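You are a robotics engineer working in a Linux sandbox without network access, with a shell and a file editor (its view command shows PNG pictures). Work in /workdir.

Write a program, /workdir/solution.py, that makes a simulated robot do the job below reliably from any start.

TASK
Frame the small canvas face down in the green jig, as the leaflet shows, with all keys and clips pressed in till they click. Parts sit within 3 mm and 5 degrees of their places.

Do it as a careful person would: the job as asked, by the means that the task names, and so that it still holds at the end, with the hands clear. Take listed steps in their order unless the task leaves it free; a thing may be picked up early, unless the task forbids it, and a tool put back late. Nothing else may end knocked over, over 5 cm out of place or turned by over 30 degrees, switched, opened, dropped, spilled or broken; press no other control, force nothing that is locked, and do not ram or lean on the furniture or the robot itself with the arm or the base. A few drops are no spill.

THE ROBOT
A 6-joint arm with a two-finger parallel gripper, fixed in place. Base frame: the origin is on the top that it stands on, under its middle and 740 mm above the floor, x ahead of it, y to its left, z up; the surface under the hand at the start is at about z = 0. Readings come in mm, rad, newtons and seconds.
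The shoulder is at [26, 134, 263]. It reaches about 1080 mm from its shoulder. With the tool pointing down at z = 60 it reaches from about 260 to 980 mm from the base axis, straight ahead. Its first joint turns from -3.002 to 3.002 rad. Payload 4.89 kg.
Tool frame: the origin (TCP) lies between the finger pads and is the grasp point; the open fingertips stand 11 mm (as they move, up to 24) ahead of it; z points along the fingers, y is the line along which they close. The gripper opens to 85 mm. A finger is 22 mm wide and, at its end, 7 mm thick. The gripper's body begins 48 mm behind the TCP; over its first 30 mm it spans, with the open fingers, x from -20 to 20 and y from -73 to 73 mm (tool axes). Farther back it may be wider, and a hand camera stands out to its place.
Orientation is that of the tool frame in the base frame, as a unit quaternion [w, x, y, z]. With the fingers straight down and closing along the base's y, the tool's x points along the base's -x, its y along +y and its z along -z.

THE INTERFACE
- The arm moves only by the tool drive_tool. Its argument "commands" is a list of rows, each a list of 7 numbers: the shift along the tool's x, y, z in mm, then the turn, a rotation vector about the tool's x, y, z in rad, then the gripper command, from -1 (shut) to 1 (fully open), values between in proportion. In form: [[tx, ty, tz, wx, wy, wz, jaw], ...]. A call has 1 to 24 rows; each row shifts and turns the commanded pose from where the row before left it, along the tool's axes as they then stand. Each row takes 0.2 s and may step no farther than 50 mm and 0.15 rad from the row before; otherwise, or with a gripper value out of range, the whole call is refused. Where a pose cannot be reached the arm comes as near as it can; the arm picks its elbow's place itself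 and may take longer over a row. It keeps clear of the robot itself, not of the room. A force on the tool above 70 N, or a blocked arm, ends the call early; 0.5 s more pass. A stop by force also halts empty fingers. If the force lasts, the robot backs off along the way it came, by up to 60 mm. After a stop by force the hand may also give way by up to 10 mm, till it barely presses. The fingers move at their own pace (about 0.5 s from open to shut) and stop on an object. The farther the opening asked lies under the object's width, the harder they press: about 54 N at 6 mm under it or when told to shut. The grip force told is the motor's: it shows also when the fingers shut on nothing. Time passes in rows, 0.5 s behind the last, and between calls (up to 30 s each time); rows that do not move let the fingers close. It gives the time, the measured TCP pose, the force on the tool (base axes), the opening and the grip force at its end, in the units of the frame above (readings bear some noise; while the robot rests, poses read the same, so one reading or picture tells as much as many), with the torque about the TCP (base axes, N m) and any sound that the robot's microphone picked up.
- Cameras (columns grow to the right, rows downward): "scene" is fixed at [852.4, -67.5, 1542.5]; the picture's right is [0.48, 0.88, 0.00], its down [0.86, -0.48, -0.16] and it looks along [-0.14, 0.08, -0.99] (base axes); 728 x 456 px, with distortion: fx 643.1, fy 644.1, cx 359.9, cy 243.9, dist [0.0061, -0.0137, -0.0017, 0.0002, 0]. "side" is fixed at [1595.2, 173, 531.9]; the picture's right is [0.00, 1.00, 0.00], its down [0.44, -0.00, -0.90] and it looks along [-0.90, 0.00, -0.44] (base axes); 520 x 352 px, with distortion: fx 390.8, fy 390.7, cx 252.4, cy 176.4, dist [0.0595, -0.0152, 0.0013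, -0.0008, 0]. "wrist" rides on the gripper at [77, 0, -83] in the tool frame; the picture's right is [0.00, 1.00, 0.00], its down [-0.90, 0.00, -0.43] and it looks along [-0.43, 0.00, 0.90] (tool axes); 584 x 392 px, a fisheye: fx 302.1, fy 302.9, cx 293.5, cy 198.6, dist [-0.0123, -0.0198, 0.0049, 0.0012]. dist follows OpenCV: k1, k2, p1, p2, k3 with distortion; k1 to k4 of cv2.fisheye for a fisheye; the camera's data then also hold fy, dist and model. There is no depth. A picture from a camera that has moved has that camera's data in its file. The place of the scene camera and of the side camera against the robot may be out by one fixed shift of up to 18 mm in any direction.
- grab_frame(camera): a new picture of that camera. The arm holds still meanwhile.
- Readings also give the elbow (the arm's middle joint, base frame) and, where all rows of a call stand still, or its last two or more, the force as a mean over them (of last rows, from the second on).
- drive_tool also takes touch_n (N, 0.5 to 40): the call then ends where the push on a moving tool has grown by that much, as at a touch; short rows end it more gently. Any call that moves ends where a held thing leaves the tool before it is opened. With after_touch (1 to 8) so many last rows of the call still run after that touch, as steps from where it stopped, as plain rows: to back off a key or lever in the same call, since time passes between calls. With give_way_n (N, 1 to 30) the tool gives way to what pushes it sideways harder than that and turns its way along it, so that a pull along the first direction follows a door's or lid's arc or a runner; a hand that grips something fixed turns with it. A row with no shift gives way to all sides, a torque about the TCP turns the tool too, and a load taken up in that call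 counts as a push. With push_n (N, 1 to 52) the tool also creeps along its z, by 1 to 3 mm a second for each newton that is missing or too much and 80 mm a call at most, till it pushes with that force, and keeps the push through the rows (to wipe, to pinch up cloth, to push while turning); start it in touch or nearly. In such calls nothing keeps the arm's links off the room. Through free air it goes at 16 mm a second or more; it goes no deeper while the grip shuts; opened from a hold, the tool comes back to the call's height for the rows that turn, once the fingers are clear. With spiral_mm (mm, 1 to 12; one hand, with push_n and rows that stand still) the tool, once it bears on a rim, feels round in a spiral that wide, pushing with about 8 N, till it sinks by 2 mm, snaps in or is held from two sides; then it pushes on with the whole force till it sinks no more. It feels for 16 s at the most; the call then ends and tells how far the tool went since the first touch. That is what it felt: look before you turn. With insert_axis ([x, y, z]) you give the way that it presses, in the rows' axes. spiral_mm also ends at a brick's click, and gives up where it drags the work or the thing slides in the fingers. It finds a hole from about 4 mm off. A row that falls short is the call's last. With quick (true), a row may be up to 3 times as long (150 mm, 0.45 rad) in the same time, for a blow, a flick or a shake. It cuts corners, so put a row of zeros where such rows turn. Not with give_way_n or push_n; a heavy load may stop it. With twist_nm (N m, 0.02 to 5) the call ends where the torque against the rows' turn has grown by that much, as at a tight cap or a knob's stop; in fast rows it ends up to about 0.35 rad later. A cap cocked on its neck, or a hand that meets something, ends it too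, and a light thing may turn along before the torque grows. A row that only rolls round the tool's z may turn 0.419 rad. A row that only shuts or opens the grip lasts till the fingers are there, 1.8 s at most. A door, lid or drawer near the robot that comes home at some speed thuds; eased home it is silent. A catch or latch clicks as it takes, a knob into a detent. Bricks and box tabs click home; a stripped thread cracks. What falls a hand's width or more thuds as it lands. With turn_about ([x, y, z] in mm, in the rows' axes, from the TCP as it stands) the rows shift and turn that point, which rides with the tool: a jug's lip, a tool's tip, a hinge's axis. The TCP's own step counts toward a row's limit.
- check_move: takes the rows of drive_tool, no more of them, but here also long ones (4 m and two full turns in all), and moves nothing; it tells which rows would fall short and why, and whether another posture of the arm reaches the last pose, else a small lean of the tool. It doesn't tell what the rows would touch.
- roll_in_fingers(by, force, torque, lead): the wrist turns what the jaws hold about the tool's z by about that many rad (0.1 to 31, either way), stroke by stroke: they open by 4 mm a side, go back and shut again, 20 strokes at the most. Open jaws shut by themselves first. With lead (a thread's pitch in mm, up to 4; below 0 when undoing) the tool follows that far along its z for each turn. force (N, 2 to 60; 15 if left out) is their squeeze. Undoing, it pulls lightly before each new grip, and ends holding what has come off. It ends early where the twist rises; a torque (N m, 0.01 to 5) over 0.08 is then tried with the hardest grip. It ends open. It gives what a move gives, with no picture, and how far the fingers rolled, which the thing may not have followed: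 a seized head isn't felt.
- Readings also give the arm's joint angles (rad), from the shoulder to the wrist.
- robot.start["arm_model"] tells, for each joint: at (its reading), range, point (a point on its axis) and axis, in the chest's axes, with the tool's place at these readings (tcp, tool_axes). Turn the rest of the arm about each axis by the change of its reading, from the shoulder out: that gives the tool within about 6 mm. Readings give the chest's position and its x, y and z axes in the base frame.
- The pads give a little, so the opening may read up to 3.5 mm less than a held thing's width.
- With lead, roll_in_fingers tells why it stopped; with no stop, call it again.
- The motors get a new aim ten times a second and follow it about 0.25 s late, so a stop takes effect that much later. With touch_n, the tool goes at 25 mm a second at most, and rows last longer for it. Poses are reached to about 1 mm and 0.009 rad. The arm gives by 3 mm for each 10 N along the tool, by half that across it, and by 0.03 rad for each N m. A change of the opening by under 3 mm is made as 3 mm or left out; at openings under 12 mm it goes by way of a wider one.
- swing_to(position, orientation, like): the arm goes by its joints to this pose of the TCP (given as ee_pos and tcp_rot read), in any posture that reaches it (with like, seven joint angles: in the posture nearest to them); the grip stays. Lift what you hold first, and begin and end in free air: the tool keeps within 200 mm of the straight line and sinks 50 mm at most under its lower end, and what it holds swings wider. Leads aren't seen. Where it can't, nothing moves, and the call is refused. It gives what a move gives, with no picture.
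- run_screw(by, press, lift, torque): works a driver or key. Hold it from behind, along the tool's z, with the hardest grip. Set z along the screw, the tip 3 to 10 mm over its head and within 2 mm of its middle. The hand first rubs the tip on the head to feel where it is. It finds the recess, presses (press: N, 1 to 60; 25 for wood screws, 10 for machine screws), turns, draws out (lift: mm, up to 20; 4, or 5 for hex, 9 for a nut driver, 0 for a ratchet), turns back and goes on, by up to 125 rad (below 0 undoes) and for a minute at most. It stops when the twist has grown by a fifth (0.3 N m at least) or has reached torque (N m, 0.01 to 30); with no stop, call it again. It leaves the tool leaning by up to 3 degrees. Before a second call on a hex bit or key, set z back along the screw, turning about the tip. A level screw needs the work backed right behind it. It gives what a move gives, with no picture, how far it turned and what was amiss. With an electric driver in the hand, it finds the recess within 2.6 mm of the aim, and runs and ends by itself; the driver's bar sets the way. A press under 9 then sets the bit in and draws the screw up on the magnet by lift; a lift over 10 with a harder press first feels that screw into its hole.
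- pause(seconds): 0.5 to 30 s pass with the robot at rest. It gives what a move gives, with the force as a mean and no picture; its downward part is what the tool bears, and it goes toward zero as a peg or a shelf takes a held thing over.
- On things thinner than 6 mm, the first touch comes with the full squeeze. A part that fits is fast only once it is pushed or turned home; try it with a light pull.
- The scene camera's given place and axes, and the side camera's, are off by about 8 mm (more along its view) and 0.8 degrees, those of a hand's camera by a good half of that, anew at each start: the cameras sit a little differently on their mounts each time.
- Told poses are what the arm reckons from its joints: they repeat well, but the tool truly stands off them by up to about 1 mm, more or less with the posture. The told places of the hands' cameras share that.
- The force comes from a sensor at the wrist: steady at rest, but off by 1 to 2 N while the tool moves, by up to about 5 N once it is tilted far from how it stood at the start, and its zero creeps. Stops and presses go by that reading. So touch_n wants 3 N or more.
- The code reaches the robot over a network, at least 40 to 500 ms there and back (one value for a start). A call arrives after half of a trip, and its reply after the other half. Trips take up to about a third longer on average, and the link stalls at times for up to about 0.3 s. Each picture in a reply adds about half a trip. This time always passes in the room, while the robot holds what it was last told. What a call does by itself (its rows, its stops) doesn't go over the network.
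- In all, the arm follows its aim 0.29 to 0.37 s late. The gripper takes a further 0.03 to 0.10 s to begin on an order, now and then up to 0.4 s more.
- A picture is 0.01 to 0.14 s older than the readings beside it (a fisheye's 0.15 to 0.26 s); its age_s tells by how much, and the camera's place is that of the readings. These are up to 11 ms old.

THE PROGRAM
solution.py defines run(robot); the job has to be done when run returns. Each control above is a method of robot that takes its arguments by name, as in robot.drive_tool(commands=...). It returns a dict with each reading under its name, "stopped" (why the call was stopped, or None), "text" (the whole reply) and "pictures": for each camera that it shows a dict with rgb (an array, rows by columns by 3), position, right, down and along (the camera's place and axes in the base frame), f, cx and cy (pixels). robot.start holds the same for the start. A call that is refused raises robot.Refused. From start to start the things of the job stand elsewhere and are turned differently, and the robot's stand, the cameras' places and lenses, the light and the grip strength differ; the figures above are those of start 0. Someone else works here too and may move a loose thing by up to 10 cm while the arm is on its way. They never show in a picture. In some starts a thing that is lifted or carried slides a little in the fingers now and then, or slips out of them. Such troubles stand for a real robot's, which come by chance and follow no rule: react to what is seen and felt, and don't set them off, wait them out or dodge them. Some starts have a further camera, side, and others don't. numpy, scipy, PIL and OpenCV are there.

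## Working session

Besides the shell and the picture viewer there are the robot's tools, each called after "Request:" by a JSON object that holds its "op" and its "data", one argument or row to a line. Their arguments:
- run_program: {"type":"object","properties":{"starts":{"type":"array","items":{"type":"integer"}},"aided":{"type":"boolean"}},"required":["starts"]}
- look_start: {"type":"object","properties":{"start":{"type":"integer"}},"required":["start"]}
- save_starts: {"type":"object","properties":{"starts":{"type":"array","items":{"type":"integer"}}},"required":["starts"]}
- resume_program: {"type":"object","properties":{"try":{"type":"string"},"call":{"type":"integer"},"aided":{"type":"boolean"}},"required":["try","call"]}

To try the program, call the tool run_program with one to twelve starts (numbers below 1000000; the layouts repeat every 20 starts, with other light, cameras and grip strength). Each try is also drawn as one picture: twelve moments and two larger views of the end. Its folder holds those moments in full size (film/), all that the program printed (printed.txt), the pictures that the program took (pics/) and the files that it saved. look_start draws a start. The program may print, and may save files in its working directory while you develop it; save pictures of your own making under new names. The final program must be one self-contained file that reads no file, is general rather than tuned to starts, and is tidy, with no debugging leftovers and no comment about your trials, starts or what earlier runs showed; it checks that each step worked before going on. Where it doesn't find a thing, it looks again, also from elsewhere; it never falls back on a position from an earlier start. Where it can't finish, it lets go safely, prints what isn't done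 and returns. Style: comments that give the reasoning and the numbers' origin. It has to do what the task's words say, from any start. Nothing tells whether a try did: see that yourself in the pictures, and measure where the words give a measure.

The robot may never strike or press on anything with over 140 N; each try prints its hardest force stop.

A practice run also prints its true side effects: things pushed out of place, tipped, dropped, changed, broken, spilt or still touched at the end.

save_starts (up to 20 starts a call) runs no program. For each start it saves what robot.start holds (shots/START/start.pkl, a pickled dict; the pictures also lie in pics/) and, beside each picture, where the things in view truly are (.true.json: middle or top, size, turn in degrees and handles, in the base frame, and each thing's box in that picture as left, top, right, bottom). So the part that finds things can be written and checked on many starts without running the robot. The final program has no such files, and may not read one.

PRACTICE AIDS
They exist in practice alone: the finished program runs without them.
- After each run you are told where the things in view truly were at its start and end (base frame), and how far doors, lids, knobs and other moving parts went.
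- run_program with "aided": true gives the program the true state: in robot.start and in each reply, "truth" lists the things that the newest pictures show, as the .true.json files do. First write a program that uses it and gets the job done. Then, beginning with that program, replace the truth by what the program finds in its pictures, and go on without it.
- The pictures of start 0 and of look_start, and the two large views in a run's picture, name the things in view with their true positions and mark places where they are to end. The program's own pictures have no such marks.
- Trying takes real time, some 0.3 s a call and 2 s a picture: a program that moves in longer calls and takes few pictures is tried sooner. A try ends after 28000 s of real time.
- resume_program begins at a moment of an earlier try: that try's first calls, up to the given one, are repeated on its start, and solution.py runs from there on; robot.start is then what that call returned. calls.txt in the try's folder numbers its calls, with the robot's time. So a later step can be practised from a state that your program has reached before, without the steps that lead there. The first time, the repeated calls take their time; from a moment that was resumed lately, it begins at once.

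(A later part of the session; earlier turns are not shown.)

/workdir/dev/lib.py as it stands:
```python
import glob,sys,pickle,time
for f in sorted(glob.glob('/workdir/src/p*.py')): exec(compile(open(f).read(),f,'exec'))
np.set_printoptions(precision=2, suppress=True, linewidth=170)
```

```bash
cd /workdir; ls src dev runs | tail -100; wc -l src/*; cat src/p9*
```

```text
048_start62
048_start63
048_start64
048_start65
048_start66
048_start67
048_start68
048_start69
049_start63
050_start70
050_start72
050_start73
050_start74
050_start75
050_start76
050_start77
050_start78
050_start79
050_start80
050_start81
050_start82
051_start82
052_start82
053_start82
054_start71
055_start83
055_start84
055_start85
055_start86
055_start87
055_start88
055_start89
055_start90
055_start92
055_start93
055_start94
055_start95
056_start100
056_start101
056_start102
056_start103
056_start104
056_start105
056_start71
056_start91
056_start96
056_start97
056_start98
057_start106
057_start107
057_start108
057_start109
057_start111
057_start112
057_start113
057_start114
057_start115
057_start116
057_start117
058_start106
058_start109
059_start118
059_start119
059_start120
059_start121
059_start122
059_start123
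059_start124
059_start125
059_start126
059_start127
059_start130
059_start139
060_start127
060_start147
060_start167
060_start187
061_start128
061_start129
061_start131
061_start132
061_start133
061_start134
061_start135
061_start136
061_start137
061_start138
061_start207
062_start136

src:
p1_geometry.py
p2_arm.py
p3_camera.py
p4_parts.py
p5_finding.py
p6_bench.py
p7_grasps.py
p8_handling.py
p9_job.py
   122 src/p1_geometry.py
   230 src/p2_arm.py
   179 src/p3_camera.py
   269 src/p4_parts.py
   309 src/p5_finding.py
   374 src/p6_bench.py
   112 src/p7_grasps.py
   448 src/p8_handling.py
   415 src/p9_job.py
  2458 total
# ----------------------------------------------------------------------------------------
# The job, in the leaflet's order: long mouldings, short ones, keys, canvas, clips
# ----------------------------------------------------------------------------------------

TRIES = 20  # for each part
FORCES = (8, 14, 20, 27, 35, 43, 50)  # N; push fits take up to 45


class Seat:
    """Where a part belongs, in the axes of the jig or of the frame."""

    def __init__(self, kind, pose):
        self.kind, self.pose = kind, pose
        self.part, self.done, self.tries = None, False, 0
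        self.fast = False  # the part has been pressed home once

    def vacate(self):
        self.part.placed = False
        self.part.failures += 0.5
        self.part, self.done, self.fast = None, False, False


def all_seats():
    x, y = (FRAME_LENGTH - MOULDING_WIDTH) / 2, (FRAME_WIDTH - MOULDING_WIDTH) / 2  # the middle lines
    sides = [turn(z=rad(angle)) @ shift(y=-off) for angle, off in ((180, y), (0, y), (90, x), (-90, x))]
    seats = [Seat(kind, raised(side, PLATE_TOP)) for kind, side in zip((LONG, LONG, SHORT, SHORT), sides)]
    seats += [Seat(KEYS, level((x * i, y * j, FRAME_TOP - KEY_HEIGHT / 2), -i * j * rad(45)))
              for i, j in ((1, 1), (-1, -1), (1, -1), (-1, 1))]
    seats += [Seat(PICTURE, shift(z=PLATE_TOP + LIP_HEIGHT))]
    return seats + [Seat(CLIPS, side @ level((0, HOLE_OFFSET, FRAME_TOP), rad(90))) for side in sides]


class Framer(Handler):
    def __init__(self, robot):
        super().__init__(robot)
        self.seats = all_seats()
        self.frame = None  # once laid, it has 0.8 mm of play each way in the jig

    def place_of(self, seat):
        return (self.jig if seat.kind in (LONG, SHORT) else self.frame) @ seat.pose

    # ---- getting a part into the hand

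    def goals(self, seat):
        """Where a part may be let go. Keys and canvas fit either way round, and a clip can be
        turned once it is in its hole. A key is held by its upper half, so it goes half in."""
        turns = {KEYS: (0, 180), PICTURE: (0, 180), CLIPS: sorted(range(-165, 181, 15), key=abs)}
        place = raised(self.place_of(seat), {KEYS: KEY_HEIGHT / 2 + 1, CLIPS: 1.0}.get(seat.kind, 0))
        return [place @ turn(z=rad(angle)) for angle in turns.get(seat.kind, [0])]

    def plan_fitting(self, part, seat, boxes):
        grasps = self.reachable(part, grasps_of(part, *FITTING_FACES[part.kind]), boxes)
        return self.plan(part, grasps, self.goals(seat), boxes)

    def seat_holds(self, pose, seat, boxes):
        """The holds that a part lying this way up offers and that have room at the seat."""
        grasps = grasps_of(Thing(seat.kind, pose, 1.0, None), *FITTING_FACES[seat.kind])
        return [g for g, gap in zip(grasps, self.hold_room(self.goals(seat), grasps, boxes).max(0)) if gap > LEAST_ROOM]

    def plan_two_goes(self, part, seat, boxes):
        """A plan to lay the part where it can then be taken as the seat needs it, even if it
        comes to lie a little askew. Failing that, any open spot is a step forward."""
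        def handy(spots):
            holds = self.seat_holds(spots[0], seat, boxes)
            turned = [[moved(turn(z=angle) @ spot, spot[:3, 3]) for spot in spots] for angle in (-0.12, 0.12)]
            room = np.min([self.hold_room(poses, holds, boxes).max(1, initial=0) for poses in turned], 0)
            return [spot for spot, gap in zip(spots, room) if gap > LEAST_ROOM]

        plan = self.plan_aside(part, boxes, pick=handy)
        if plan or not self.seat_is_open(part, seat, boxes):
            return plan
        return self.plan_aside(part, boxes, pick=lambda spots: [s for s in spots if distance(s, part.pose) > 50])

    def seat_is_open(self, part, seat, boxes):
        return bool(self.seat_holds(righted(part.pose, HANDY_WAYS_UP[part.kind][0]), seat, boxes))

    def frame_in_reach(self, boxes):
        """Whether an upright hand has room over each corner and side of the frame."""
        return all(self.room([hand_pose(apply(self.jig, (x, y, 95)), yaw) for yaw in np.radians(range(0, 360, 45))],
                             46, boxes, 5).max() > 5 for x, y in lattice([-138, 0, 138], [-108, 108]))

    def make_way(self, part, seat):
        """Moves whatever keeps the hand from a part: a neighbour, else the leaflet."""
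        def possible(boxes):
            return self.can_take(part, boxes, rough) and self.seat_is_open(part, seat, boxes)

        rough = part.failures >= 1  # such holds are apt to slip, so room for a proper one is sought first
        part.failures += 0.5
        around = [Box(pose, (-60, -60, -60), (60, 60, 60), 60) for pose in (part.pose, self.place_of(seat))]
        near = sorted((thing for thing in self.in_the_way(around) if thing is not part and thing.failures < 2),
                      key=lambda thing: min(box.gap(thing.points()).min() for box in part.boxes()))
        for thing in near:
            if possible(self.boxes(part, thing)) and self.plan_aside(thing, self.boxes(thing), around):
                return self.set_aside(thing, around)
        if possible(self.boxes(part, leaflet=False)):
            return self.shift_leaflet(self.leaflet_places(), lambda b: self.frame_in_reach(b) and possible(b), part)
        if near and possible(self.boxes(part, *near, leaflet=False)):
            return self.set_aside(near[0], around)
        part.failures += 0.5
        raise Failed(f"a {part.kind.name} cannot be taken where it lies")

    def fetch(self, seat):
        """Takes a part with a hold that suits the seat, and returns the pose it is to get."""
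        def promise(part):
            plan = self.plan_fitting(part, seat, self.boxes(part))
            ease = 0.03 * (1 + plan.worth) if plan else 0
            return min(part.best, 0.88) + 0.02 * part.sure - 0.06 * part.failures + ease

        for _ in range(5):
            self.search(seat.kind)
            room = [Box(self.place_of(seat), low, high, 5) for low, high in seat.kind.boxes]
            strays = sorted(self.in_the_way(room), key=lambda thing: thing.kind is seat.kind)
            if strays and strays[0].kind is not seat.kind:
                self.set_aside(strays[0])
                continue
            part = strays[0] if strays else max(self.loose(seat.kind), key=promise)
            self.inspect(part)
            plan = self.plan_fitting(part, seat, self.boxes(part))
            if plan:
                self.take(part, plan.grasp)
                return plan.goal
            plan = self.plan_two_goes(part, seat, self.boxes(part))
            if plan:
                self.take(part, plan.grasp)
                self.set_down(plan.goal)
            else:
                self.make_way(part, seat)
        raise Failed(f"no {seat.kind.name} could be taken as it is needed")

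    # ---- putting parts in; each is true if the part is down in its place

    def height_over(self, goal):
        return self.held_pose[2, 3] - goal[2, 3]

    def lay_moulding(self, goal):
        """The blocks leave 0.8 mm each way, less than the arm is true to. So one end dips in
        well clear of its block and is led into its corner; then the other end clears its own.
        The commands overshoot by 1 to 2 mm, which the arm's give takes up."""
        span = (FRAME_LENGTH if self.held.kind is LONG else FRAME_WIDTH) - MOULDING_WIDTH

        def at(along, first, second):
            """For each end: how far it is inward of its place, and how far above it."""
            yaw, tilt = np.subtract(first, second) / span
            return goal @ shift(along, *np.add(first, second) / 2) @ turn(y=-tilt, z=yaw)

        # Outside its place the moulding passes the mitres, down to just over the 10 mm high blocks.
        self.bring(goal @ shift(0, -5, 32))
        self.poise(goal @ shift(0, -5, 29))
        if self.guide(goal @ shift(0, -5, 15), 3, touch_n=4) and self.height_over(goal) > 18:
            return False
        self.guide(at(-5, (2.5, 15), (-7, 15)), 1.5)
        self.guide(at(-5, (2.5, 2), (-7, 15)), 2)
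        self.guide(at(1.8, (-0.5, 2), (-7, 15)), 1)
        self.guide(at(1.8, (-1.5, 2), (3, 15)), 1)  # in from over the block, against the mitre
        self.guide(at(1.5, (-1.5, 0), (3, 6)), 2)
        self.guide(at(1.0, (-1.5, 0), (-3, 6)), 1)  # out against the block, or lip would land on lip
        self.guide(at(0.5, (-1.5, 0), (-2, -1)), 2)
        if self.height_over(goal) > LIP_HEIGHT / 2:  # an end lies on its neighbour's lip or on a block
            return False
        self.guide(goal @ shift(y=-0.3), 2)
        return True

    def sink(self, goal, start, end, enough, force):
        """Lowers the held part from `start` to `end` mm over its goal. If it bears on a rim
        while more than `enough` too high, it feels round for the opening."""
        self.poise(raised(goal, start))
        unloaded = self.arm.force[2]  # the sensor is off by up to 5 N with the hand tilted far
        if self.guide(raised(goal, end), 1.2, touch_n=4) and self.height_over(goal) > enough:
            self.guide(raised(goal, end), 0.6, touch_n=force + 1)  # on the chamfer it only needs more push
        if self.height_over(goal) > enough:
            self.arm.push(max(force + unloaded, 2.0), spiral=4)
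        if self.height_over(goal) > enough:
            self.feel_hold()
            return False
        return True

    def set_key(self, goal):
        """With the key 25 mm over the slot the camera sees both, so that its own error drops out."""
        self.bring(raised(goal, KEY_HEIGHT / 2 + 24))
        slot, share, _ = fit_outline(SLOT, raised(goal, -1), [self.snap()], (1, 1, 0, 0, 0, 0.01), (2.5, 2, 1.5))
        return self.sink(raised(slot, 1) if share > 0.5 else goal, KEY_HEIGHT / 2 + 6, 0.5, 4, 10)

    def lay_canvas(self, goal):
        self.bring(raised(goal, CANVAS_HEIGHT + 10))
        return self.sink(goal, CANVAS_HEIGHT + 4, -1, 4, 8)

    def stand_clip(self, goal):
        """The pin has 0.4 mm of play. Between the fingers the camera sees both hole and knob."""
        self.bring(raised(goal, PIN_LENGTH + 14))
        view, across = self.snap(), self.arm.pose[:3, 1]
        hole, share, _ = fit_outline(HOLE, raised(goal, -1), [view], (1.5, 1.5, 0, 0, 0, 0), (2.5, 2, 1.5))
        off = knob_offset(view, apply(self.held_pose, KNOB_TOP * UP), across) * across
        return self.sink(shift(*-off) @ raised(hole, 1) if share > 0.7 else goal, PIN_LENGTH + 3, 1.5, 4, 7)

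    # ---- finishing and checking

    def check_frame(self, seat=None):
        """Looks whether each moulding that was laid lies in its place, and where the frame is."""
        self.set_jaws(85)
        view = self.look(apply(self.jig, (0, 0, FRAME_TOP)), 310)
        keyed = any(seat.part for seat in self.seats if seat.kind is KEYS)
        amiss = []
        for seat in [seat for seat in self.seats[:4] if seat.part and not keyed]:
            place = self.place_of(seat)
            pose, share, _ = fit_outline(seat.kind.look, place, [view], (2, 2, 0, 0, 0, 0.01), (4, 3, 2, 1.5))
            seat.part.pose = pose
            if share < 0.45 or distance(pose, place) > 2.5 or norm(turn_between(pose, place)) > rad(1):
                amiss.append(seat.kind.name)
                seat.vacate()
        self.update(view)
        if amiss:
            raise Failed(f"a {amiss[0]} does not lie in its place")
        if all(seat.part for seat in self.seats[:4]):
            self.frame, _, _ = fit_outline(FRAME, self.jig, [view], (0.8, 0.8, 0, 0, 0, 0.004), (3, 2, 1.5))

    def press(self, top):
        """Presses on a point with the shut fingertips, harder step by step, till a click is
        heard. Returns whether it was, and how far above the point the fingertips ended."""
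        arm = self.arm
        self.set_jaws(0)
        # With its elbow bent by over 2.55 rad the arm chatters on a hard stop. Leaning the hand
        # by 12 degrees opens the elbow; it then presses with the outer edge of one fingertip.
        tools = np.array([hand_pose(top, yaw) @ turn(x=lean) @ shift(y=-7 * np.sign(lean), z=-finger_reach(0))
                          for yaw, lean in lattice(np.radians(range(0, 360, 15)), np.radians([0, -12, 12]))])
        costs = 20 * np.maximum(posture(tools)[0][:, 2] - 2.54, 0) + 50 * (1 + tools[:, 2, 2])
        costs += [0.3 * norm(turn_between(arm.aim, tool)) for tool in tools]
        tool = tools[np.where(self.room(raised(tools, 3), 0, self.boxes()) > 0, costs, 99).argmin()]
        self.travel(raised(tool, 18))
        arm.settle(raised(tool, 18), 0.5)
        before = arm.clicks
        arm.nudge(-18 * UP, 2.5, touch_n=4)
        for force in FORCES:
            # What stands high is cocked or beside its place, and only gets a light push.
            if arm.clicks > before or force > 15 and arm.pose[2, 3] > tool[2, 3] + 4:
                break
            arm.push(force)
        height = arm.pose[2, 3] - tool[2, 3]
        arm.lift_off(20)
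        return arm.clicks > before, height

    def press_key(self, seat):
        top = apply(self.place_of(seat), KEY_HEIGHT / 2 * UP)
        clicked, height = self.press(top)
        if clicked and height < 2:
            return
        self.set_jaws(85)
        view = self.look(top, 160)
        _, share, _ = fit_outline(KEY_FACE, self.place_of(seat), [view], (1, 1, 0, 0, 0, 0.02), (2.5, 2, 1.5))
        if share < 0.5 or height > 4:
            seat.vacate()
            self.update(view, [KEYS])
            raise Failed("a key is not in its slot")
        if height > 0.3:  # flush after the hardest push, it has clicked before or unheard
            raise Failed("a key did not click")

    def check_canvas(self, seat):
        self.set_jaws(85)
        place = self.place_of(seat)
        view = self.look(place[:3, 3], 300)
        pose, share, _ = fit_outline(CANVAS, place, [view], (2, 2, 3, 0.03, 0.03, 0.01), (4, 3, 2, 1.5))
        off = pose[:3, 3] - place[:3, 3]
        if share < 0.6 or norm(off[:2]) > 3 or off[2] > 3 or norm(turn_between(pose, place)) > rad(1.5):
            seat.vacate()
            self.update(view)
            raise Failed("the canvas does not lie in the frame")

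    def turn_clip(self, part, place):
        """Takes the standing clip by its knob, the fingertips above its tab, and turns it."""
        arm = self.arm
        grasps = [Grasp(hand_pose((3 + finger_reach(KNOB_WIDTH)) * UP, yaw), 26, KNOB_WIDTH, 1.0)
                  for yaw in np.radians(range(0, 360, 30))]
        plan = self.plan(part, self.reachable(part, grasps, self.boxes(part)), [place], self.boxes(part))
        if not plan:
            raise Failed("there is no room to turn a clip")
        self.set_jaws(plan.grasp.opening)
        self.travel(raised(part.pose @ plan.grasp.tool, self.hover_height(part, plan.grasp)))
        self.close_on(part, plan.grasp)
        try:
            arm.follow(glide(arm.aim, place @ inv(part.pose) @ arm.aim, finger_points(KNOB_WIDTH), 5, 0.12))
        finally:
            self.let_go()

    def press_clip(self, seat):
        """The tab is turned over the canvas first, for a clip that has clicked is fast."""
        place = self.place_of(seat)
        for _ in range(4):
            for slant in (0.0, 0.3):  # from straight above, the tab may mirror the lamp
                view = self.look(place[:3, 3], 150, slant=slant)
                pose = find_tab(view, place[:3, 3])
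                if pose is not None:
                    break
            else:
                seat.vacate()
                self.update(view, [CLIPS])
                raise Failed("a clip does not stand in its hole")
            seat.part.pose = pose
            if norm(turn_between(pose, place)) < rad(4.5 if seat.fast else 2.5):
                break
            self.turn_clip(seat.part, moved(place, pose[:3, 3]))
        else:
            raise Failed("a clip's tab does not point inward")
        clicked, height = self.press(np.r_[pose[:2, 3], FRAME_TOP + KNOB_TOP])
        if not clicked and not -4 < height < 0:  # before the click it stands a millimetre higher
            raise Failed("a clip did not click")

    def fill(self, seat):
        put_in, finish = {LONG: (self.lay_moulding, self.check_frame), SHORT: (self.lay_moulding, self.check_frame),
                          KEYS: (self.set_key, self.press_key), PICTURE: (self.lay_canvas, self.check_canvas),
                          CLIPS: (self.stand_clip, self.press_clip)}[seat.kind]
        if not seat.part:
            if seat.kind is PICTURE:
                self.check_frame()  # the keys have drawn the frame together
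            goal = self.fetch(seat)
            for _ in range(2):
                if put_in(goal):
                    break
                self.arm.nudge(15 * UP, 5)
            else:
                raise Failed(f"a {seat.kind.name} did not go into its place")
            seat.part, self.held.placed = self.held, True
            self.let_go()
            seat.part.pose = moved(goal, self.place_of(seat)[:3, 3])
        finish(seat)
        seat.done, seat.fast = True, seat.kind.small

    # ---- the whole job

    def set_up(self):
        self.calibrate(self.get_bearings())
        self.leaflet_home = self.leaflet
        self.survey(RIGHT_SIDE)

    def free_shoulder(self):
        """The leaflet may stand so near the robot that the arm cannot swing to the mouldings."""
        hands = np.array([hand_pose(apply(self.jig, (x, y, 100)), 0) for x, y in ((-500, -80), (-400, 120))])
        needed = np.nanmin(posture(hands)[0][:, 0])
        if self.swing_range(self.boxes())[0] > needed:
            self.shift_leaflet(self.leaflet_places(),
                               lambda boxes: self.swing_range(boxes)[0] < needed and self.frame_in_reach(boxes))

    def put_leaflet_back(self):
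        def astray():
            """Either limit alone shifts its middle by less than a third of the 5 cm allowed."""
            home = self.leaflet_home
            return distance(self.leaflet, home) > 15 or norm(turn_between(self.leaflet, home)) > rad(7)

        if astray():
            self.shift_leaflet(self.leaflet_home[None], lambda boxes: True)
        if astray():
            raise Failed("the leaflet did not follow the hand")

    def persist(self, step, tries):
        """Repeats a step till it works, with the hand made free between the tries."""
        trouble = None
        for _ in range(tries):
            try:
                if trouble:
                    self.recover(trouble)
                return step()
            except TROUBLES as failure:
                trouble = str(failure)
                print("trying again:", trouble)
        raise Failed(trouble)

    def next_part(self):
        seat = next(seat for seat in self.seats if not seat.done)
        seat.tries += 1
        if seat.tries <= TRIES:
            self.fill(seat)

    def assemble(self):
        self.persist(self.set_up, 3)
        self.persist(self.free_shoulder, TRIES)
        self.survey(LEFT_SIDE)
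        while not all(seat.done for seat in self.seats):
            pops = self.arm.pops
            self.persist(self.next_part, TRIES)
            if self.arm.pops > pops:  # a push fit has come undone, so all are pressed again
                for seat in self.seats:
                    seat.done &= not seat.fast
            if any(seat.tries > TRIES for seat in self.seats):
                raise Failed("a part keeps coming out of its place")

    def withdraw(self):
        """Leaves the hand empty, open and well above the work."""
        arm = self.arm
        if self.held:
            try:
                self.recover("")
            except TROUBLES:
                if self.held:  # straight down onto whatever is there, so that it does not fall
                    arm.nudge(-self.held_pose[2, 3] * UP, 3, touch_n=4)
                    self.let_go()
        self.back_off()
        if self.leaflet_home is not None:
            try:
                self.persist(self.put_leaflet_back, 8)
            except Failed:
                print("not done: the leaflet is not back in its place")
            self.set_jaws(85)
            self.look(self.jig[:3, 3], 360)


def run(robot):
    framer = Framer(robot)
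    try:
        framer.assemble()
    except TROUBLES as trouble:
        print("giving up:", trouble)
    try:
        framer.withdraw()
    except TROUBLES as trouble:
        print("the hand stays where it is:", trouble)
    missing = [seat.kind.name for seat in framer.seats if not seat.done]
    print("not done: " + ", ".join(missing) if missing else "the canvas is framed")
```

```bash
cd /workdir; cat src/p2*; cat /tmp/x2.py; cat dev/build.sh; cat dev/resume.py
```

```text
# ----------------------------------------------------------------------------------------
# The arm: where its links go for a tool pose, and driving it
# ----------------------------------------------------------------------------------------

# Link lengths and joint ranges as robot.start["arm_model"] tells them; the ranges are
# taken in by about 0.1 rad, the elbow's by more, as a stretched arm follows badly, and the
# first joint's ends where the shoulder would meet the robot's mast.
SHOULDER = np.array([60.0, 0.0, 263.0])
UPPER_ARM, FOREARM, SIDE_OFFSET, WRIST_LINK, TOOL_LENGTH = 425.0, 392.0, 134.0, 100.0, 242.0
JOINT_LOW = np.array([-1.85, -1.55, 0.22, -1.05, 0.25, -2.85])
JOINT_HIGH = np.array([2.85, 1.85, 2.73, 4.65, 2.89, 2.85])
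SHOULDER_OFFSET, SHOULDER_RADIUS, LINK_MARGIN = 138.0, 80.0, 3.0
WRIST_BALLS = 13  # the last so many of the links' balls
BASE_PLATE = Box(np.eye(4), (-152, -217, 74), (152, 150, 100))  # it overhangs the bench
HAND_CAMERA = np.array([77.0, 0.0, -83.0])
FINGERS_DOWN = turn(y=math.pi)
GIVE = 0.3  # mm a newton, along the tool


def finger_reach(opening):
    """How far the fingertips stand ahead of the TCP; the linkage swings them on an arc."""
    return float(np.interp(opening, [20, 30, 40, 55, 70, 85], [24, 23.3, 22.4, 20.1, 16.3, 11]))


def hand_pose(point, yaw, lean=0.0):
    """Fingers down with the camera looking along yaw; lean tips the fingers that way."""
    return level(point, yaw) @ FINGERS_DOWN @ turn(y=-lean)


def posture(poses):
    """Joint angles (NaN out of reach), and balls [centre, radius] that fill the links."""
    x, y, z, tcp = (poses[:, :3, k] for k in range(4))
    wrist = tcp - TOOL_LENGTH * z
    to = wrist - SHOULDER
    with np.errstate(invalid="ignore"):
        swing = np.arctan2(to[:, 1], to[:, 0]) - np.arcsin(SIDE_OFFSET / norm(to[:, :2], axis=1))
        ahead = np.stack([np.cos(swing), np.sin(swing), 0 * swing], 1)
        left = np.cross(UP, ahead)
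        link = np.cross(z, left)
        link /= norm(link, axis=1, keepdims=True)
        knuckle = wrist - WRIST_LINK * link
        r, h = np.sum((knuckle - SHOULDER) * ahead, 1), knuckle[:, 2] - SHOULDER[2]
        bend = np.arccos((r * r + h * h - UPPER_ARM ** 2 - FOREARM ** 2) / (2 * UPPER_ARM * FOREARM))
        lift = np.arctan2(r, h) - np.arctan2(FOREARM * np.sin(bend), UPPER_ARM + FOREARM * np.cos(bend))
        joints = np.stack([swing, lift, bend, lift + bend + np.arctan2(link[:, 2], np.sum(link * ahead, 1)),
                           np.arccos(np.sum(z * left, 1)),
                           np.arctan2(np.sum(y * link, 1), -np.sum(x * link, 1))], 1)
    upper = UPPER_ARM * (ahead * np.sin(lift)[:, None] + UP * np.cos(lift)[:, None])
    root, elbow = SHOULDER + SHOULDER_OFFSET * left, SHOULDER + upper
    # Housings and tubes as measured on the arm: ends, radius, number of balls.
    tubes = [(root - 80 * left, root - 40 * left, 62, 2), (root, root + upper, SHOULDER_RADIUS, 15),
             (elbow, elbow + 100 * left, 65, 3), (elbow, knuckle - 127 * left, 60, 10),
             (knuckle - 140 * left, knuckle, 50, 5), (knuckle, wrist + 10 * link, 50, 4),
             (wrist - 20 * z, tcp - 150 * z, 44, 4)]
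    centres = np.concatenate([a[:, None] + np.linspace(0, 1, n)[:, None] * (b - a)[:, None]
                              for a, b, _, n in tubes], 1)
    return joints, centres, np.concatenate([[radius] * n for _, _, radius, n in tubes])


def tool_poses(joints):
    """The reverse of posture."""
    swing, lift, bend, pitch, side, roll = joints.T[..., None]
    ahead = np.cos(swing) * X + np.sin(swing) * Y
    left = np.cross(UP, ahead)
    link = ahead * np.cos(pitch - lift - bend) + UP * np.sin(pitch - lift - bend)
    z = np.cos(side) * left + np.sin(side) * np.cross(left, link)
    x = -np.cos(roll) * link - np.sin(roll) * np.cross(z, link)
    tcp = SHOULDER + SIDE_OFFSET * left + WRIST_LINK * link + TOOL_LENGTH * z
    for length, angle in ((UPPER_ARM, lift), (FOREARM, lift + bend)):
        tcp = tcp + length * (ahead * np.sin(angle) + UP * np.cos(angle))
    poses = np.tile(np.eye(4), (len(joints), 1, 1))
    poses[:, :3] = np.stack([x, np.cross(z, x), z, tcp], -1)
    return poses


def glide(a, b, hanging, step, angle):
    """Rows from a to b by the joints, which sends the wrist round the way that its range
    allows. The lowest of the `hanging` points (tool frame) goes from height to height evenly."""
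    ends = posture(np.array([a, b]))[0]
    heights = [apply(pose, hanging)[:, 2].min() for pose in (a, b)]

    def poses(t):
        way = tool_poses(ends[0] + t[:, None] * (ends[1] - ends[0]))
        way[:, 2, 3] = np.interp(t, [0, 1], heights) - (way[:, 2, :3] @ hanging.T).min(1)
        return way

    t = np.linspace(0, 1, 41)
    steps = inv(poses(t[:-1])) @ poses(t[1:])
    turns = Rotation.from_matrix(steps[:, :3, :3]).magnitude()
    rows = np.r_[0, np.cumsum(np.maximum(norm(steps[:, :3, 3], axis=1) / step, turns / angle) + 1e-6)]
    return poses(np.interp(np.linspace(0, rows[-1], math.ceil(rows[-1]) + 1)[1:], rows, t))


def in_range(joints):
    """Swung to the left, the elbow may not go back: the robot's mast stands there."""
    at_mast = (joints[:, 0] > 0.42) & (joints[:, 1] < np.interp(joints[:, 0], [0.9, 1.5], [-0.22, -0.08]))
    return np.all((joints > JOINT_LOW) & (joints < JOINT_HIGH), 1) & ~at_mast


def clear_of_itself(links, centres, radii):
    """check_move wants wrist and hand, given as balls, 95 mm off the upper arm's axis and
    30 mm off the base plate."""
    root, along = links[:, 2, None], (links[:, 16] - links[:, 2])[:, None] / UPPER_ARM
    to = centres - root
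    off = norm(to - along * np.sum(to * along, -1, keepdims=True).clip(0, UPPER_ARM), axis=-1)
    return np.all((off - radii > 95) & (BASE_PLATE.gap(centres) - radii > 30), 1)


def finger_points(opening):
    """Points on both fingers: 22 mm wide, 7 thick at the end and 13 from 5 mm behind it."""
    tip = finger_reach(opening)
    section = [(0, 0), (7, 0), (13, 6), (0, 10), (13, 16), (0, 24), (14, 28), (0, 37), (18, 40)]
    return np.array([(x, side * (opening / 2 + out), tip - back) for side in (-1, 1)
                     for x in (-11, -4, 4, 11) for out, back in section])


def hand_balls(opening):
    """Fingers, collar, linkage, body and camera as balls [centre, radius] in the tool frame."""
    knuckle = 38 + 0.2 * opening
    balls = [(0, side * y, z, r) for side in (-1, 1) for y, z, r in
             ((opening / 2 + 12, finger_reach(opening) - 50, 15), (knuckle, -55, 20), (knuckle - 5, -80, 20))]
    balls += [(0, 0, -65, 24), (0, 0, -100, 38), (0, 0, -130, 40), (-36, 0, -130, 18),
              (45, 0, -110, 25), (82, 0, -98, 30)]
    points = np.vstack([finger_points(opening), circle(0, 0, 54, -82, 16), circle(0, 0, 54, -115, 16)])
    return np.vstack([np.c_[points, np.zeros(len(points))], balls])


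class Arm:
    """Drives the tool through absolute poses. Rows are steps from the last commanded pose,
    so that pose is kept track of in `aim`."""

    def __init__(self, robot):
        self.robot = robot
        self.clicks = self.pops = 0
        self.read(robot.start)
        self.aim = self.pose
        self.opening = min(self.width, 85.0)

    def read(self, reply):
        w, x, y, z = reply["tcp_rot"]
        self.pose = shift(*reply["ee_pos"])
        self.pose[:3, :3] = Rotation.from_quat([x, y, z, w]).as_matrix()
        self.force = np.array(reply.get("mean force", reply["wrist_force"]), float)
        self.moment = np.array(reply["moment"], float)
        self.width = reply["gripper_width"]
        self.clicks += any(word in str(reply.get("heard")) for word in ("snap", "click"))
        self.pops += "pop" in str(reply.get("heard"))
        self.stopped = reply["stopped"] or ""

    def rows(self, poses):
        steps = inv(np.concatenate([self.aim[None], poses[:-1]])) @ poses
        turns = Rotation.from_matrix(steps[:, :3, :3]).as_rotvec()
        return np.c_[steps[:, :3, 3], turns, np.full(len(poses), self.opening / 42.5 - 1)].tolist()

    def drive(self, poses, **guard):
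        try:
            self.read(self.robot.drive_tool(commands=self.rows(np.asarray(poses)), **guard))
        except self.robot.Refused as refusal:
            raise Failed(f"a move was refused: {refusal}") from None

    def follow(self, poses, **guard):
        """Drives through the poses. True if a touch that was asked for ended the move."""
        for chunk in np.array_split(np.asarray(poses), math.ceil(len(poses) / 24)):
            self.drive(chunk, **guard)
            self.aim = chunk[-1]
            if "as much as was asked" in self.stopped:
                # A touch leaves the attitude as it was commanded on the way.
                nearest = chunk[norm(chunk[:, :3, 3] - self.pose[:3, 3], axis=1).argmin()]
                self.aim = moved(nearest, self.pose[:3, 3])
                return True
            # Beyond the arm's give, a miss means that a row fell short.
            short = (distance(self.aim, self.pose) > 8 + GIVE * norm(self.force)
                     or norm(turn_between(self.aim, self.pose)) > 0.06)
            if self.stopped or short:
                self.aim = self.pose
                raise Failed(self.stopped.split(".")[0] or "the arm fell short")
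        return False

    def move(self, pose, step=45.0, angle=0.13, **guard):
        return self.follow(line(self.aim, pose, step, angle), **guard)

    def nudge(self, offset, step=45.0, **guard):
        return self.move(shift(*offset) @ self.aim, step, **guard)

    def rest(self, rows=2):
        self.follow([self.aim] * rows)

    def rezero(self):
        """In free air the readings show where the commanded pose is, to the joints' play."""
        if distance(self.aim, self.pose) > 1.2:
            self.aim = moved(self.aim, self.pose[:3, 3])
        if norm(turn_between(self.aim, self.pose)) > 0.01:
            self.aim = moved(self.pose, self.aim[:3, 3])

    def settle(self, pose, tolerance=0.3, step=10.0):
        """Closes the loop on the readings: a single move only gets within about 1 mm."""
        for gain in (1.0, 0.8, 0.8, 0.8, 0.8):
            miss, twist = pose[:3, 3] - self.pose[:3, 3], turn_between(self.pose, pose)
            if norm(miss) < tolerance and norm(twist) < 0.005:
                return
            self.move(moved(turn(*gain * twist) @ self.aim, self.aim[:3, 3] + gain * miss), step, 0.06)

    def grip(self, opening):
        if opening != self.opening:
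            self.opening = float(opening)
            self.follow([self.aim])

    def push(self, force, spiral=None):
        """Presses straight down with a force; with a spiral it feels round for a hole first."""
        feel = {"spiral_mm": spiral} if spiral else {}
        self.drive([self.aim] * 3, push_n=force, insert_axis=(-self.aim[2, :3]).tolist(), **feel)
        # After a plain push the command lies deeper than the tool by the arm's give.
        deeper = moved(self.aim, self.pose[:3, 3] - GIVE * self.force[2] * UP)
        self.aim = self.pose if self.stopped or spiral else deeper

    def lift_off(self, height):
        """Straight up from a push. A stretched arm gives half as much again as is told, so only
        the readings in free air show where the command has come to."""
        self.drive(line(self.aim, raised(self.aim, height + 1.5 * GIVE * max(self.force[2], 0)), 8.0))
        self.aim = self.pose

    def can_follow(self, poses):
        """Asks the robot whether its own body is in the way."""
        few = np.asarray(poses)[np.unique(np.linspace(0, len(poses) - 1, 24).round().astype(int))]
        try:
            return "short" not in self.robot.check_move(commands=self.rows(few))["text"]
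        except self.robot.Refused:
            return False


def run(robot):
    arm = Arm(_Robot(robot)); arm.opening = 0.0
    print(arm.pose.round(2), posture(arm.pose[None])[0], robot.start.get('joint angles'))
    orig = arm.read
    def read(r):
        orig(r); print(r.get('heard'), (r['stopped'] or '')[:150], arm.pose[:3, 3], arm.force, r.get('wrist_force'), arm.moment)
    arm.read = read
    arm.nudge(-18 * UP, 2.5, touch_n=4)
    for force in FORCES:
        print(force, end=' ') if False else None
        arm.push(force)
    arm.lift_off(20)
    arm.grip(85); arm.nudge(100 * UP); robot.grab_frame(camera='wrist')
#!/bin/bash
cd /workdir; if [ "$1" = final ]; then cat src/p*.py > solution.py; else cat src/p*.py dev/devlog.py $1 > solution.py; fi; python3 -m py_compile solution.py && echo built

def restore(robot, run, call):
    L = []
    with open(f'/workdir/runs/{run}/log.pkl', 'rb') as fh:
        while True:
            try: L.append(pickle.load(fh))
            except EOFError: break
    e = [x for x in L if x['call'] <= call][-1]
    f = Framer(_Robot(robot)); KIND = {k.name: k for k in COUNT}
    f.jig, f.leaflet, f.mount, f.gain, f.frame, f.leaflet_home, f.doubt = e['jig'], e['leaflet'], e['mount'], e['balance'], e['frame'], e['home'], 4.0
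    for name, pose, placed, match in e['things']:
        t = Thing(KIND[name], pose, match, None); t.placed = placed; f.things.append(t)
        if placed:
            seat = min((s for s in f.seats if s.kind is t.kind), key=lambda s: distance(f.jig @ s.pose, pose)); seat.part, seat.done = t, True
    if e['held']:
        f.arm.opening = 0.0; f.grasp = e['held'][1]; f.held_width = f.arm.width; f.release = 26
        f.held = Thing(KIND[e['held'][0]], np.eye(4), 1, None); f.held.pose = f.source = f.held_pose
    return f
```

```bash
cd /workdir; cat dev/devlog.py; cat dev/logs.py; cat dev/t2.sh; ls runs/061_start136 | head; cat runs/062_start136/printed.txt; sed -n 565,590p runs/061_start136/calls.txt | cut -c1-260
```

```text
import pickle, time, inspect as _inspect, functools, builtins
np.set_printoptions(precision=2, suppress=True, linewidth=200)
_T = open('trace.txt', 'w'); _N = dict(pics=0, calls=0, t=0.0, depth=0)
def note(*a): builtins.print(f"{_N['calls']:4d} {_N['t']:6.0f} p{_N['pics']:<3d}" + ' ' * _N['depth'], *a, file=_T, flush=True)
def print(*a): note('PRINT', *a); builtins.print(f"[c{_N['calls']} p{_N['pics']}]", *a)
class _Robot:
    def __init__(s, r): s.r = r; s.start = r.start; s.Refused = r.Refused
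    def __getattr__(s, name):
        def call(**k):
            o = getattr(s.r, name)(**k); _N['calls'] += 1; _N['t'] = o.get('time_s', _N['t'])
            if name == 'drive_tool' and (o.get('stopped') or o.get('heard')):
                note('  >', o.get('heard') or '', (o.get('stopped') or '')[:75], np.array(o['ee_pos']), np.array(o['wrist_force']))
            if name == 'check_move' and 'short' in o['text']: note('  > check', o['text'][:150])
            return o
        return call
def snap(self):
    self.arm.rest(1)
    o = self.robot.grab_frame(camera="wrist"); pic = o["pictures"]["wrist"]
    view = View(pic, self.mount, self.gain); view.hide_hand(self.arm.pose, self.arm.width)
    view.truth = self.truth = o.get('truth'); view.index = _N['pics']; _N['pics'] += 1
    with open('log.pkl', 'ab') as f:
        pickle.dump(dict(pic=pic, tool=self.arm.pose, width=self.arm.width, mount=self.mount, balance=self.gain, truth=view.truth, jig=self.jig, leaflet=self.leaflet,
            by='<'.join(s.function for s in _inspect.stack(0)[1:9] if s.function != 'traced'), held=self.held and (self.held.kind.name, self.grasp), call=_N['calls'],
            frame=getattr(self, 'frame', None), home=self.leaflet_home, things=[(t.kind.name, t.pose, t.placed, t.match) for t in self.things]), f)
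    return view
Workplace.snap = snap
def _d(self, x):
    if isinstance(x, Thing): return f"<{x.kind.name} {apply(inv(self.jig), x.point).round()} m{x.match:.2f} f{x.failures}>"
    if isinstance(x, Seat): return f"<seat {x.kind.name} {x.pose[:2, 3].round()}>"
    if isinstance(x, Grasp): return f"<g o{x.opening} w{x.worth:.2f}>"
    if isinstance(x, np.ndarray) and x.shape == (4, 4): return f"{apply(inv(self.jig), x[:3, 3]).round(1)}/{math.degrees(yaw_of(inv(self.jig) @ x)):.1f}"
    if isinstance(x, (bool, float, np.bool_, str)): return str(x)[:6]
    if isinstance(x, tuple): return ' '.join(_d(self, y) for y in x)
    return ''
def trace(name):
    f = getattr(Framer, name)
    def traced(self, *a, **k):
        note(name, *[_d(self, x) for x in a]); _N['depth'] += 1
        try: r = f(self, *a, **k)
        finally: _N['depth'] -= 1
        if name in ('lay_moulding', 'sink', 'close_on', 'press'): note(' =', _d(self, r), _d(self, self.held_pose) if self.held else '', 'F', self.arm.force, 'M', self.arm.moment, 'w', self.arm.width)
        return r
    setattr(Framer, name, traced)
for _n in 'fill take close_on set_down set_aside make_way shift_leaflet slide_leaflet recover lay_moulding sink press turn_clip search_near drag'.split():
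    if hasattr(Framer, _n): trace(_n)
_fo, _fs, _th, _ch = fit_outline, fit_solid, find_tab, Handler.bring
def _diff(a, b): d = inv(a) @ b; return np.r_[d[:3, 3], np.degrees(turn_between(np.eye(4), d))].round(1)
def fit_outline(o, pose, *a, **k):
    r = _fo(o, pose, *a, **k); by = _inspect.stack(0)[1].function
    if by not in ('find_large', 'find_jig', 'fit_large'): note(' fit', by, f"{r[1]:.2f}", _diff(pose, r[0]))
    return r
def fit_solid(o, pose, *a, **k):
    r = _fs(o, pose, *a, **k); by = _inspect.stack(0)[1].function
    if by not in ('search_solid', '<listcomp>'): note(' fit', by, f"{r[1]:.2f}", _diff(pose, r[0]))
    return r
def find_tab(view, hole):
    r = _th(view, hole); note(' tab', r is not None and f"{math.degrees(yaw_of(r)):.1f} {r[:2, 3] - hole[:2]}", [(t['centre'], t['yaw'] + 90, t['tilt']) for t in view.truth or [] if t['name'] == 'canvas clip' and norm(t['centre'] - hole) < 30]); return r
def bring(self, pose):
    _ch(self, pose); p = apply(self.held_pose, self.held.kind.middle)
    if 'truth' not in self.robot.start: return
    if self.held.kind.small: return
    for t in self.truth or []:
        if norm(t['centre'] - p) < 20: note(' held: truth - est', (t['centre'] - p).round(1), 'yaw', t['yaw'], round(math.degrees(yaw_of(self.held_pose)), 1), 'tilt', t['tilt'])
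Handler.bring = bring
_run = run
def run(robot):
    t = time.time(); c = time.process_time(); _run(_Robot(robot)); print(f"robot {_N['t']:.0f} s, real {time.time() - t:.0f} s, cpu {time.process_time() - c:.0f} s")
exec(open('/workdir/dev/lib.py').read())
import os
def load(run):
    L=[]
    with open(f'/workdir/runs/{run}/log.pkl','rb') as f:
        while True:
            try: L.append(pickle.load(f))
            except EOFError: break
    if run[:3]<'033':
        w=CAST.get(run,[np.array([1.05,1,.95])]*3)[2]
        for e in L: e['balance']=np.ravel(e['balance'])[-2:][0]*w[1]/w
    return L
CAST=pickle.load(open('/workdir/dev/cast.pkl','rb'))
def mkview(e,last=None):
    last=last or e
    v=View(e['pic'],last['mount'],last['balance']); v.hide_hand(e['tool'],e['width']); v.truth=e['truth']; v.e=e; return v
def bgr(v): return v.rgb.clip(0,255).astype(np.uint8)[...,::-1].copy()
def dots(im,v,P,c):
    for p in v.project(np.asarray(P)): cv2.circle(im,tuple(int(x) for x in p.round()),0,c,1)
def sheet(ims,cols,name='a',scale=1):
    ims=list(ims)
    while len(ims)%cols: ims.append(np.zeros_like(ims[0]))
    m=np.vstack([np.hstack(ims[k:k+cols]) for k in range(0,len(ims),cols)])
    cv2.imwrite(f'/workdir/view/{name}.jpg',cv2.resize(m,None,fx=scale,fy=scale,interpolation=cv2.INTER_AREA if scale<1 else cv2.INTER_CUBIC),[1,90])
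def label(im,t): cv2.putText(im,str(t),(5,20),0,0.6,(0,255,255),2); return im
if __name__=='__main__' and len(sys.argv)>1 and sys.argv[0].endswith('logs.py'):
    L=load(sys.argv[1]); idx=eval(sys.argv[2]) if len(sys.argv)>2 else range(len(L))
    sheet([label(bgr(mkview(L[i])),f"{i} {L[i]['by'][:40]}") for i in idx],int(sys.argv[3]) if len(sys.argv)>3 else 4,scale=float(sys.argv[4]) if len(sys.argv)>4 else .7)
#!/bin/bash
grep -v "> check\|fit fit_freely\|fit find_leaflet" /workdir/runs/$1/trace.txt | awk -v a=$2 -v b=$3 '$1>=a && $1<=b' | sed -E 's/ +/ /g; s/stopped in row ([0-9]+): the force on the tool changed by as much as was asked; th/TOUCH r\1/; s/^ //' | cut -d" " -f1,3- | cut -c1-${4:-150}
calls.txt
film
film.png
pics
printed.txt
solution.py
[c0 p0] [[ -0.87   0.49  -0.1  235.2 ]
 [  0.5    0.85  -0.18 258.8 ]
 [ -0.    -0.21  -0.98  78.8 ]
 [  0.     0.     0.     1.  ]] [[0.61 0.14 2.53 2.48 1.66 1.14]] [0.607, 0.143, 0.0, 2.527, 2.484, 1.66, 1.138]
[c1 p0] None  [235.7 258.9  61. ] [-0.3 -0.6  1.7] [-0.3, -0.6, 1.7] [ 0.06 -0.07  0.01]
[c2 p0] None  [235.6 259.   60.4] [-0.79 -1.33  6.47] [-1.5, -1.8, 9.7] [-0.02 -0.03  0.03]
[c3 p0] None  [235.7 258.9  60.1] [-2.01 -2.45 12.32] [-1.9, -2.4, 12.5] [0.01 0.03 0.02]
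[c4 p0] None  [235.7 258.9  60. ] [-3.3  -3.16 19.3 ] [-3.6, -3.3, 20.9] [-0.03  0.04  0.01]
[c5 p0] None  [235.7 258.9  60. ] [-4.54 -4.04 25.93] [-4.8, -4.1, 27.5] [-0.06  0.08  0.02]
[c6 p0] None  [235.7 258.9  60. ] [-3.6  -4.9  32.23] [-3.2, -5.0, 33.6] [-0.06  0.07  0.  ]
[c7 p0] None  [235.7 258.9  60. ] [-6.02 -5.98 41.18] [-4.4, -5.9, 40.3] [-0.08  0.09  0.01]
[c8 p0] None  [235.7 258.9  60. ] [-5.69 -6.91 48.43] [-6.0, -7.0, 50.1] [-0.13  0.12  0.03]
[c9 p0] snap  [235.1 259.2  86.1] [-0.5 -0.7 -0.9] [-0.5, -0.7, -0.9] [ 0.09 -0.08 -0.02]
[c10 p0] None  [235.2 259.2  86. ] [-0.2  -0.54 -0.75] [-0.2, -0.5, -1.1] [ 0.06 -0.03 -0.02]
[c11 p0] None  [235.2 259.3 186.9] [-0.5 -0.3 -0.7] [-0.5, -0.3, -0.7] [ 0.03 -0.06  0.02]
565 793.4 s drive_tool
566 794.7 s drive_tool
567 795.9 s drive_tool
568 796.0 s check_move
569 799.5 s drive_tool
570 800.4 s drive_tool
571 802.7 s drive_tool
572 804.1 s drive_tool
573 805.4 s drive_tool
574 806.7 s drive_tool
575 808.0 s drive_tool
576 809.3 s drive_tool
577 810.6 s drive_tool
578 812.0 s drive_tool
579 813.9 s drive_tool
580 815.4 s drive_tool
581 815.7 s check_move
582 817.2 s drive_tool
583 818.1 s drive_tool
584 818.2 s grab_frame
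585 818.4 s check_move
586 820.5 s drive_tool
587 821.4 s drive_tool
588 821.5 s grab_frame
589 824.8 s check_move
590 828.4 s drive_tool
```

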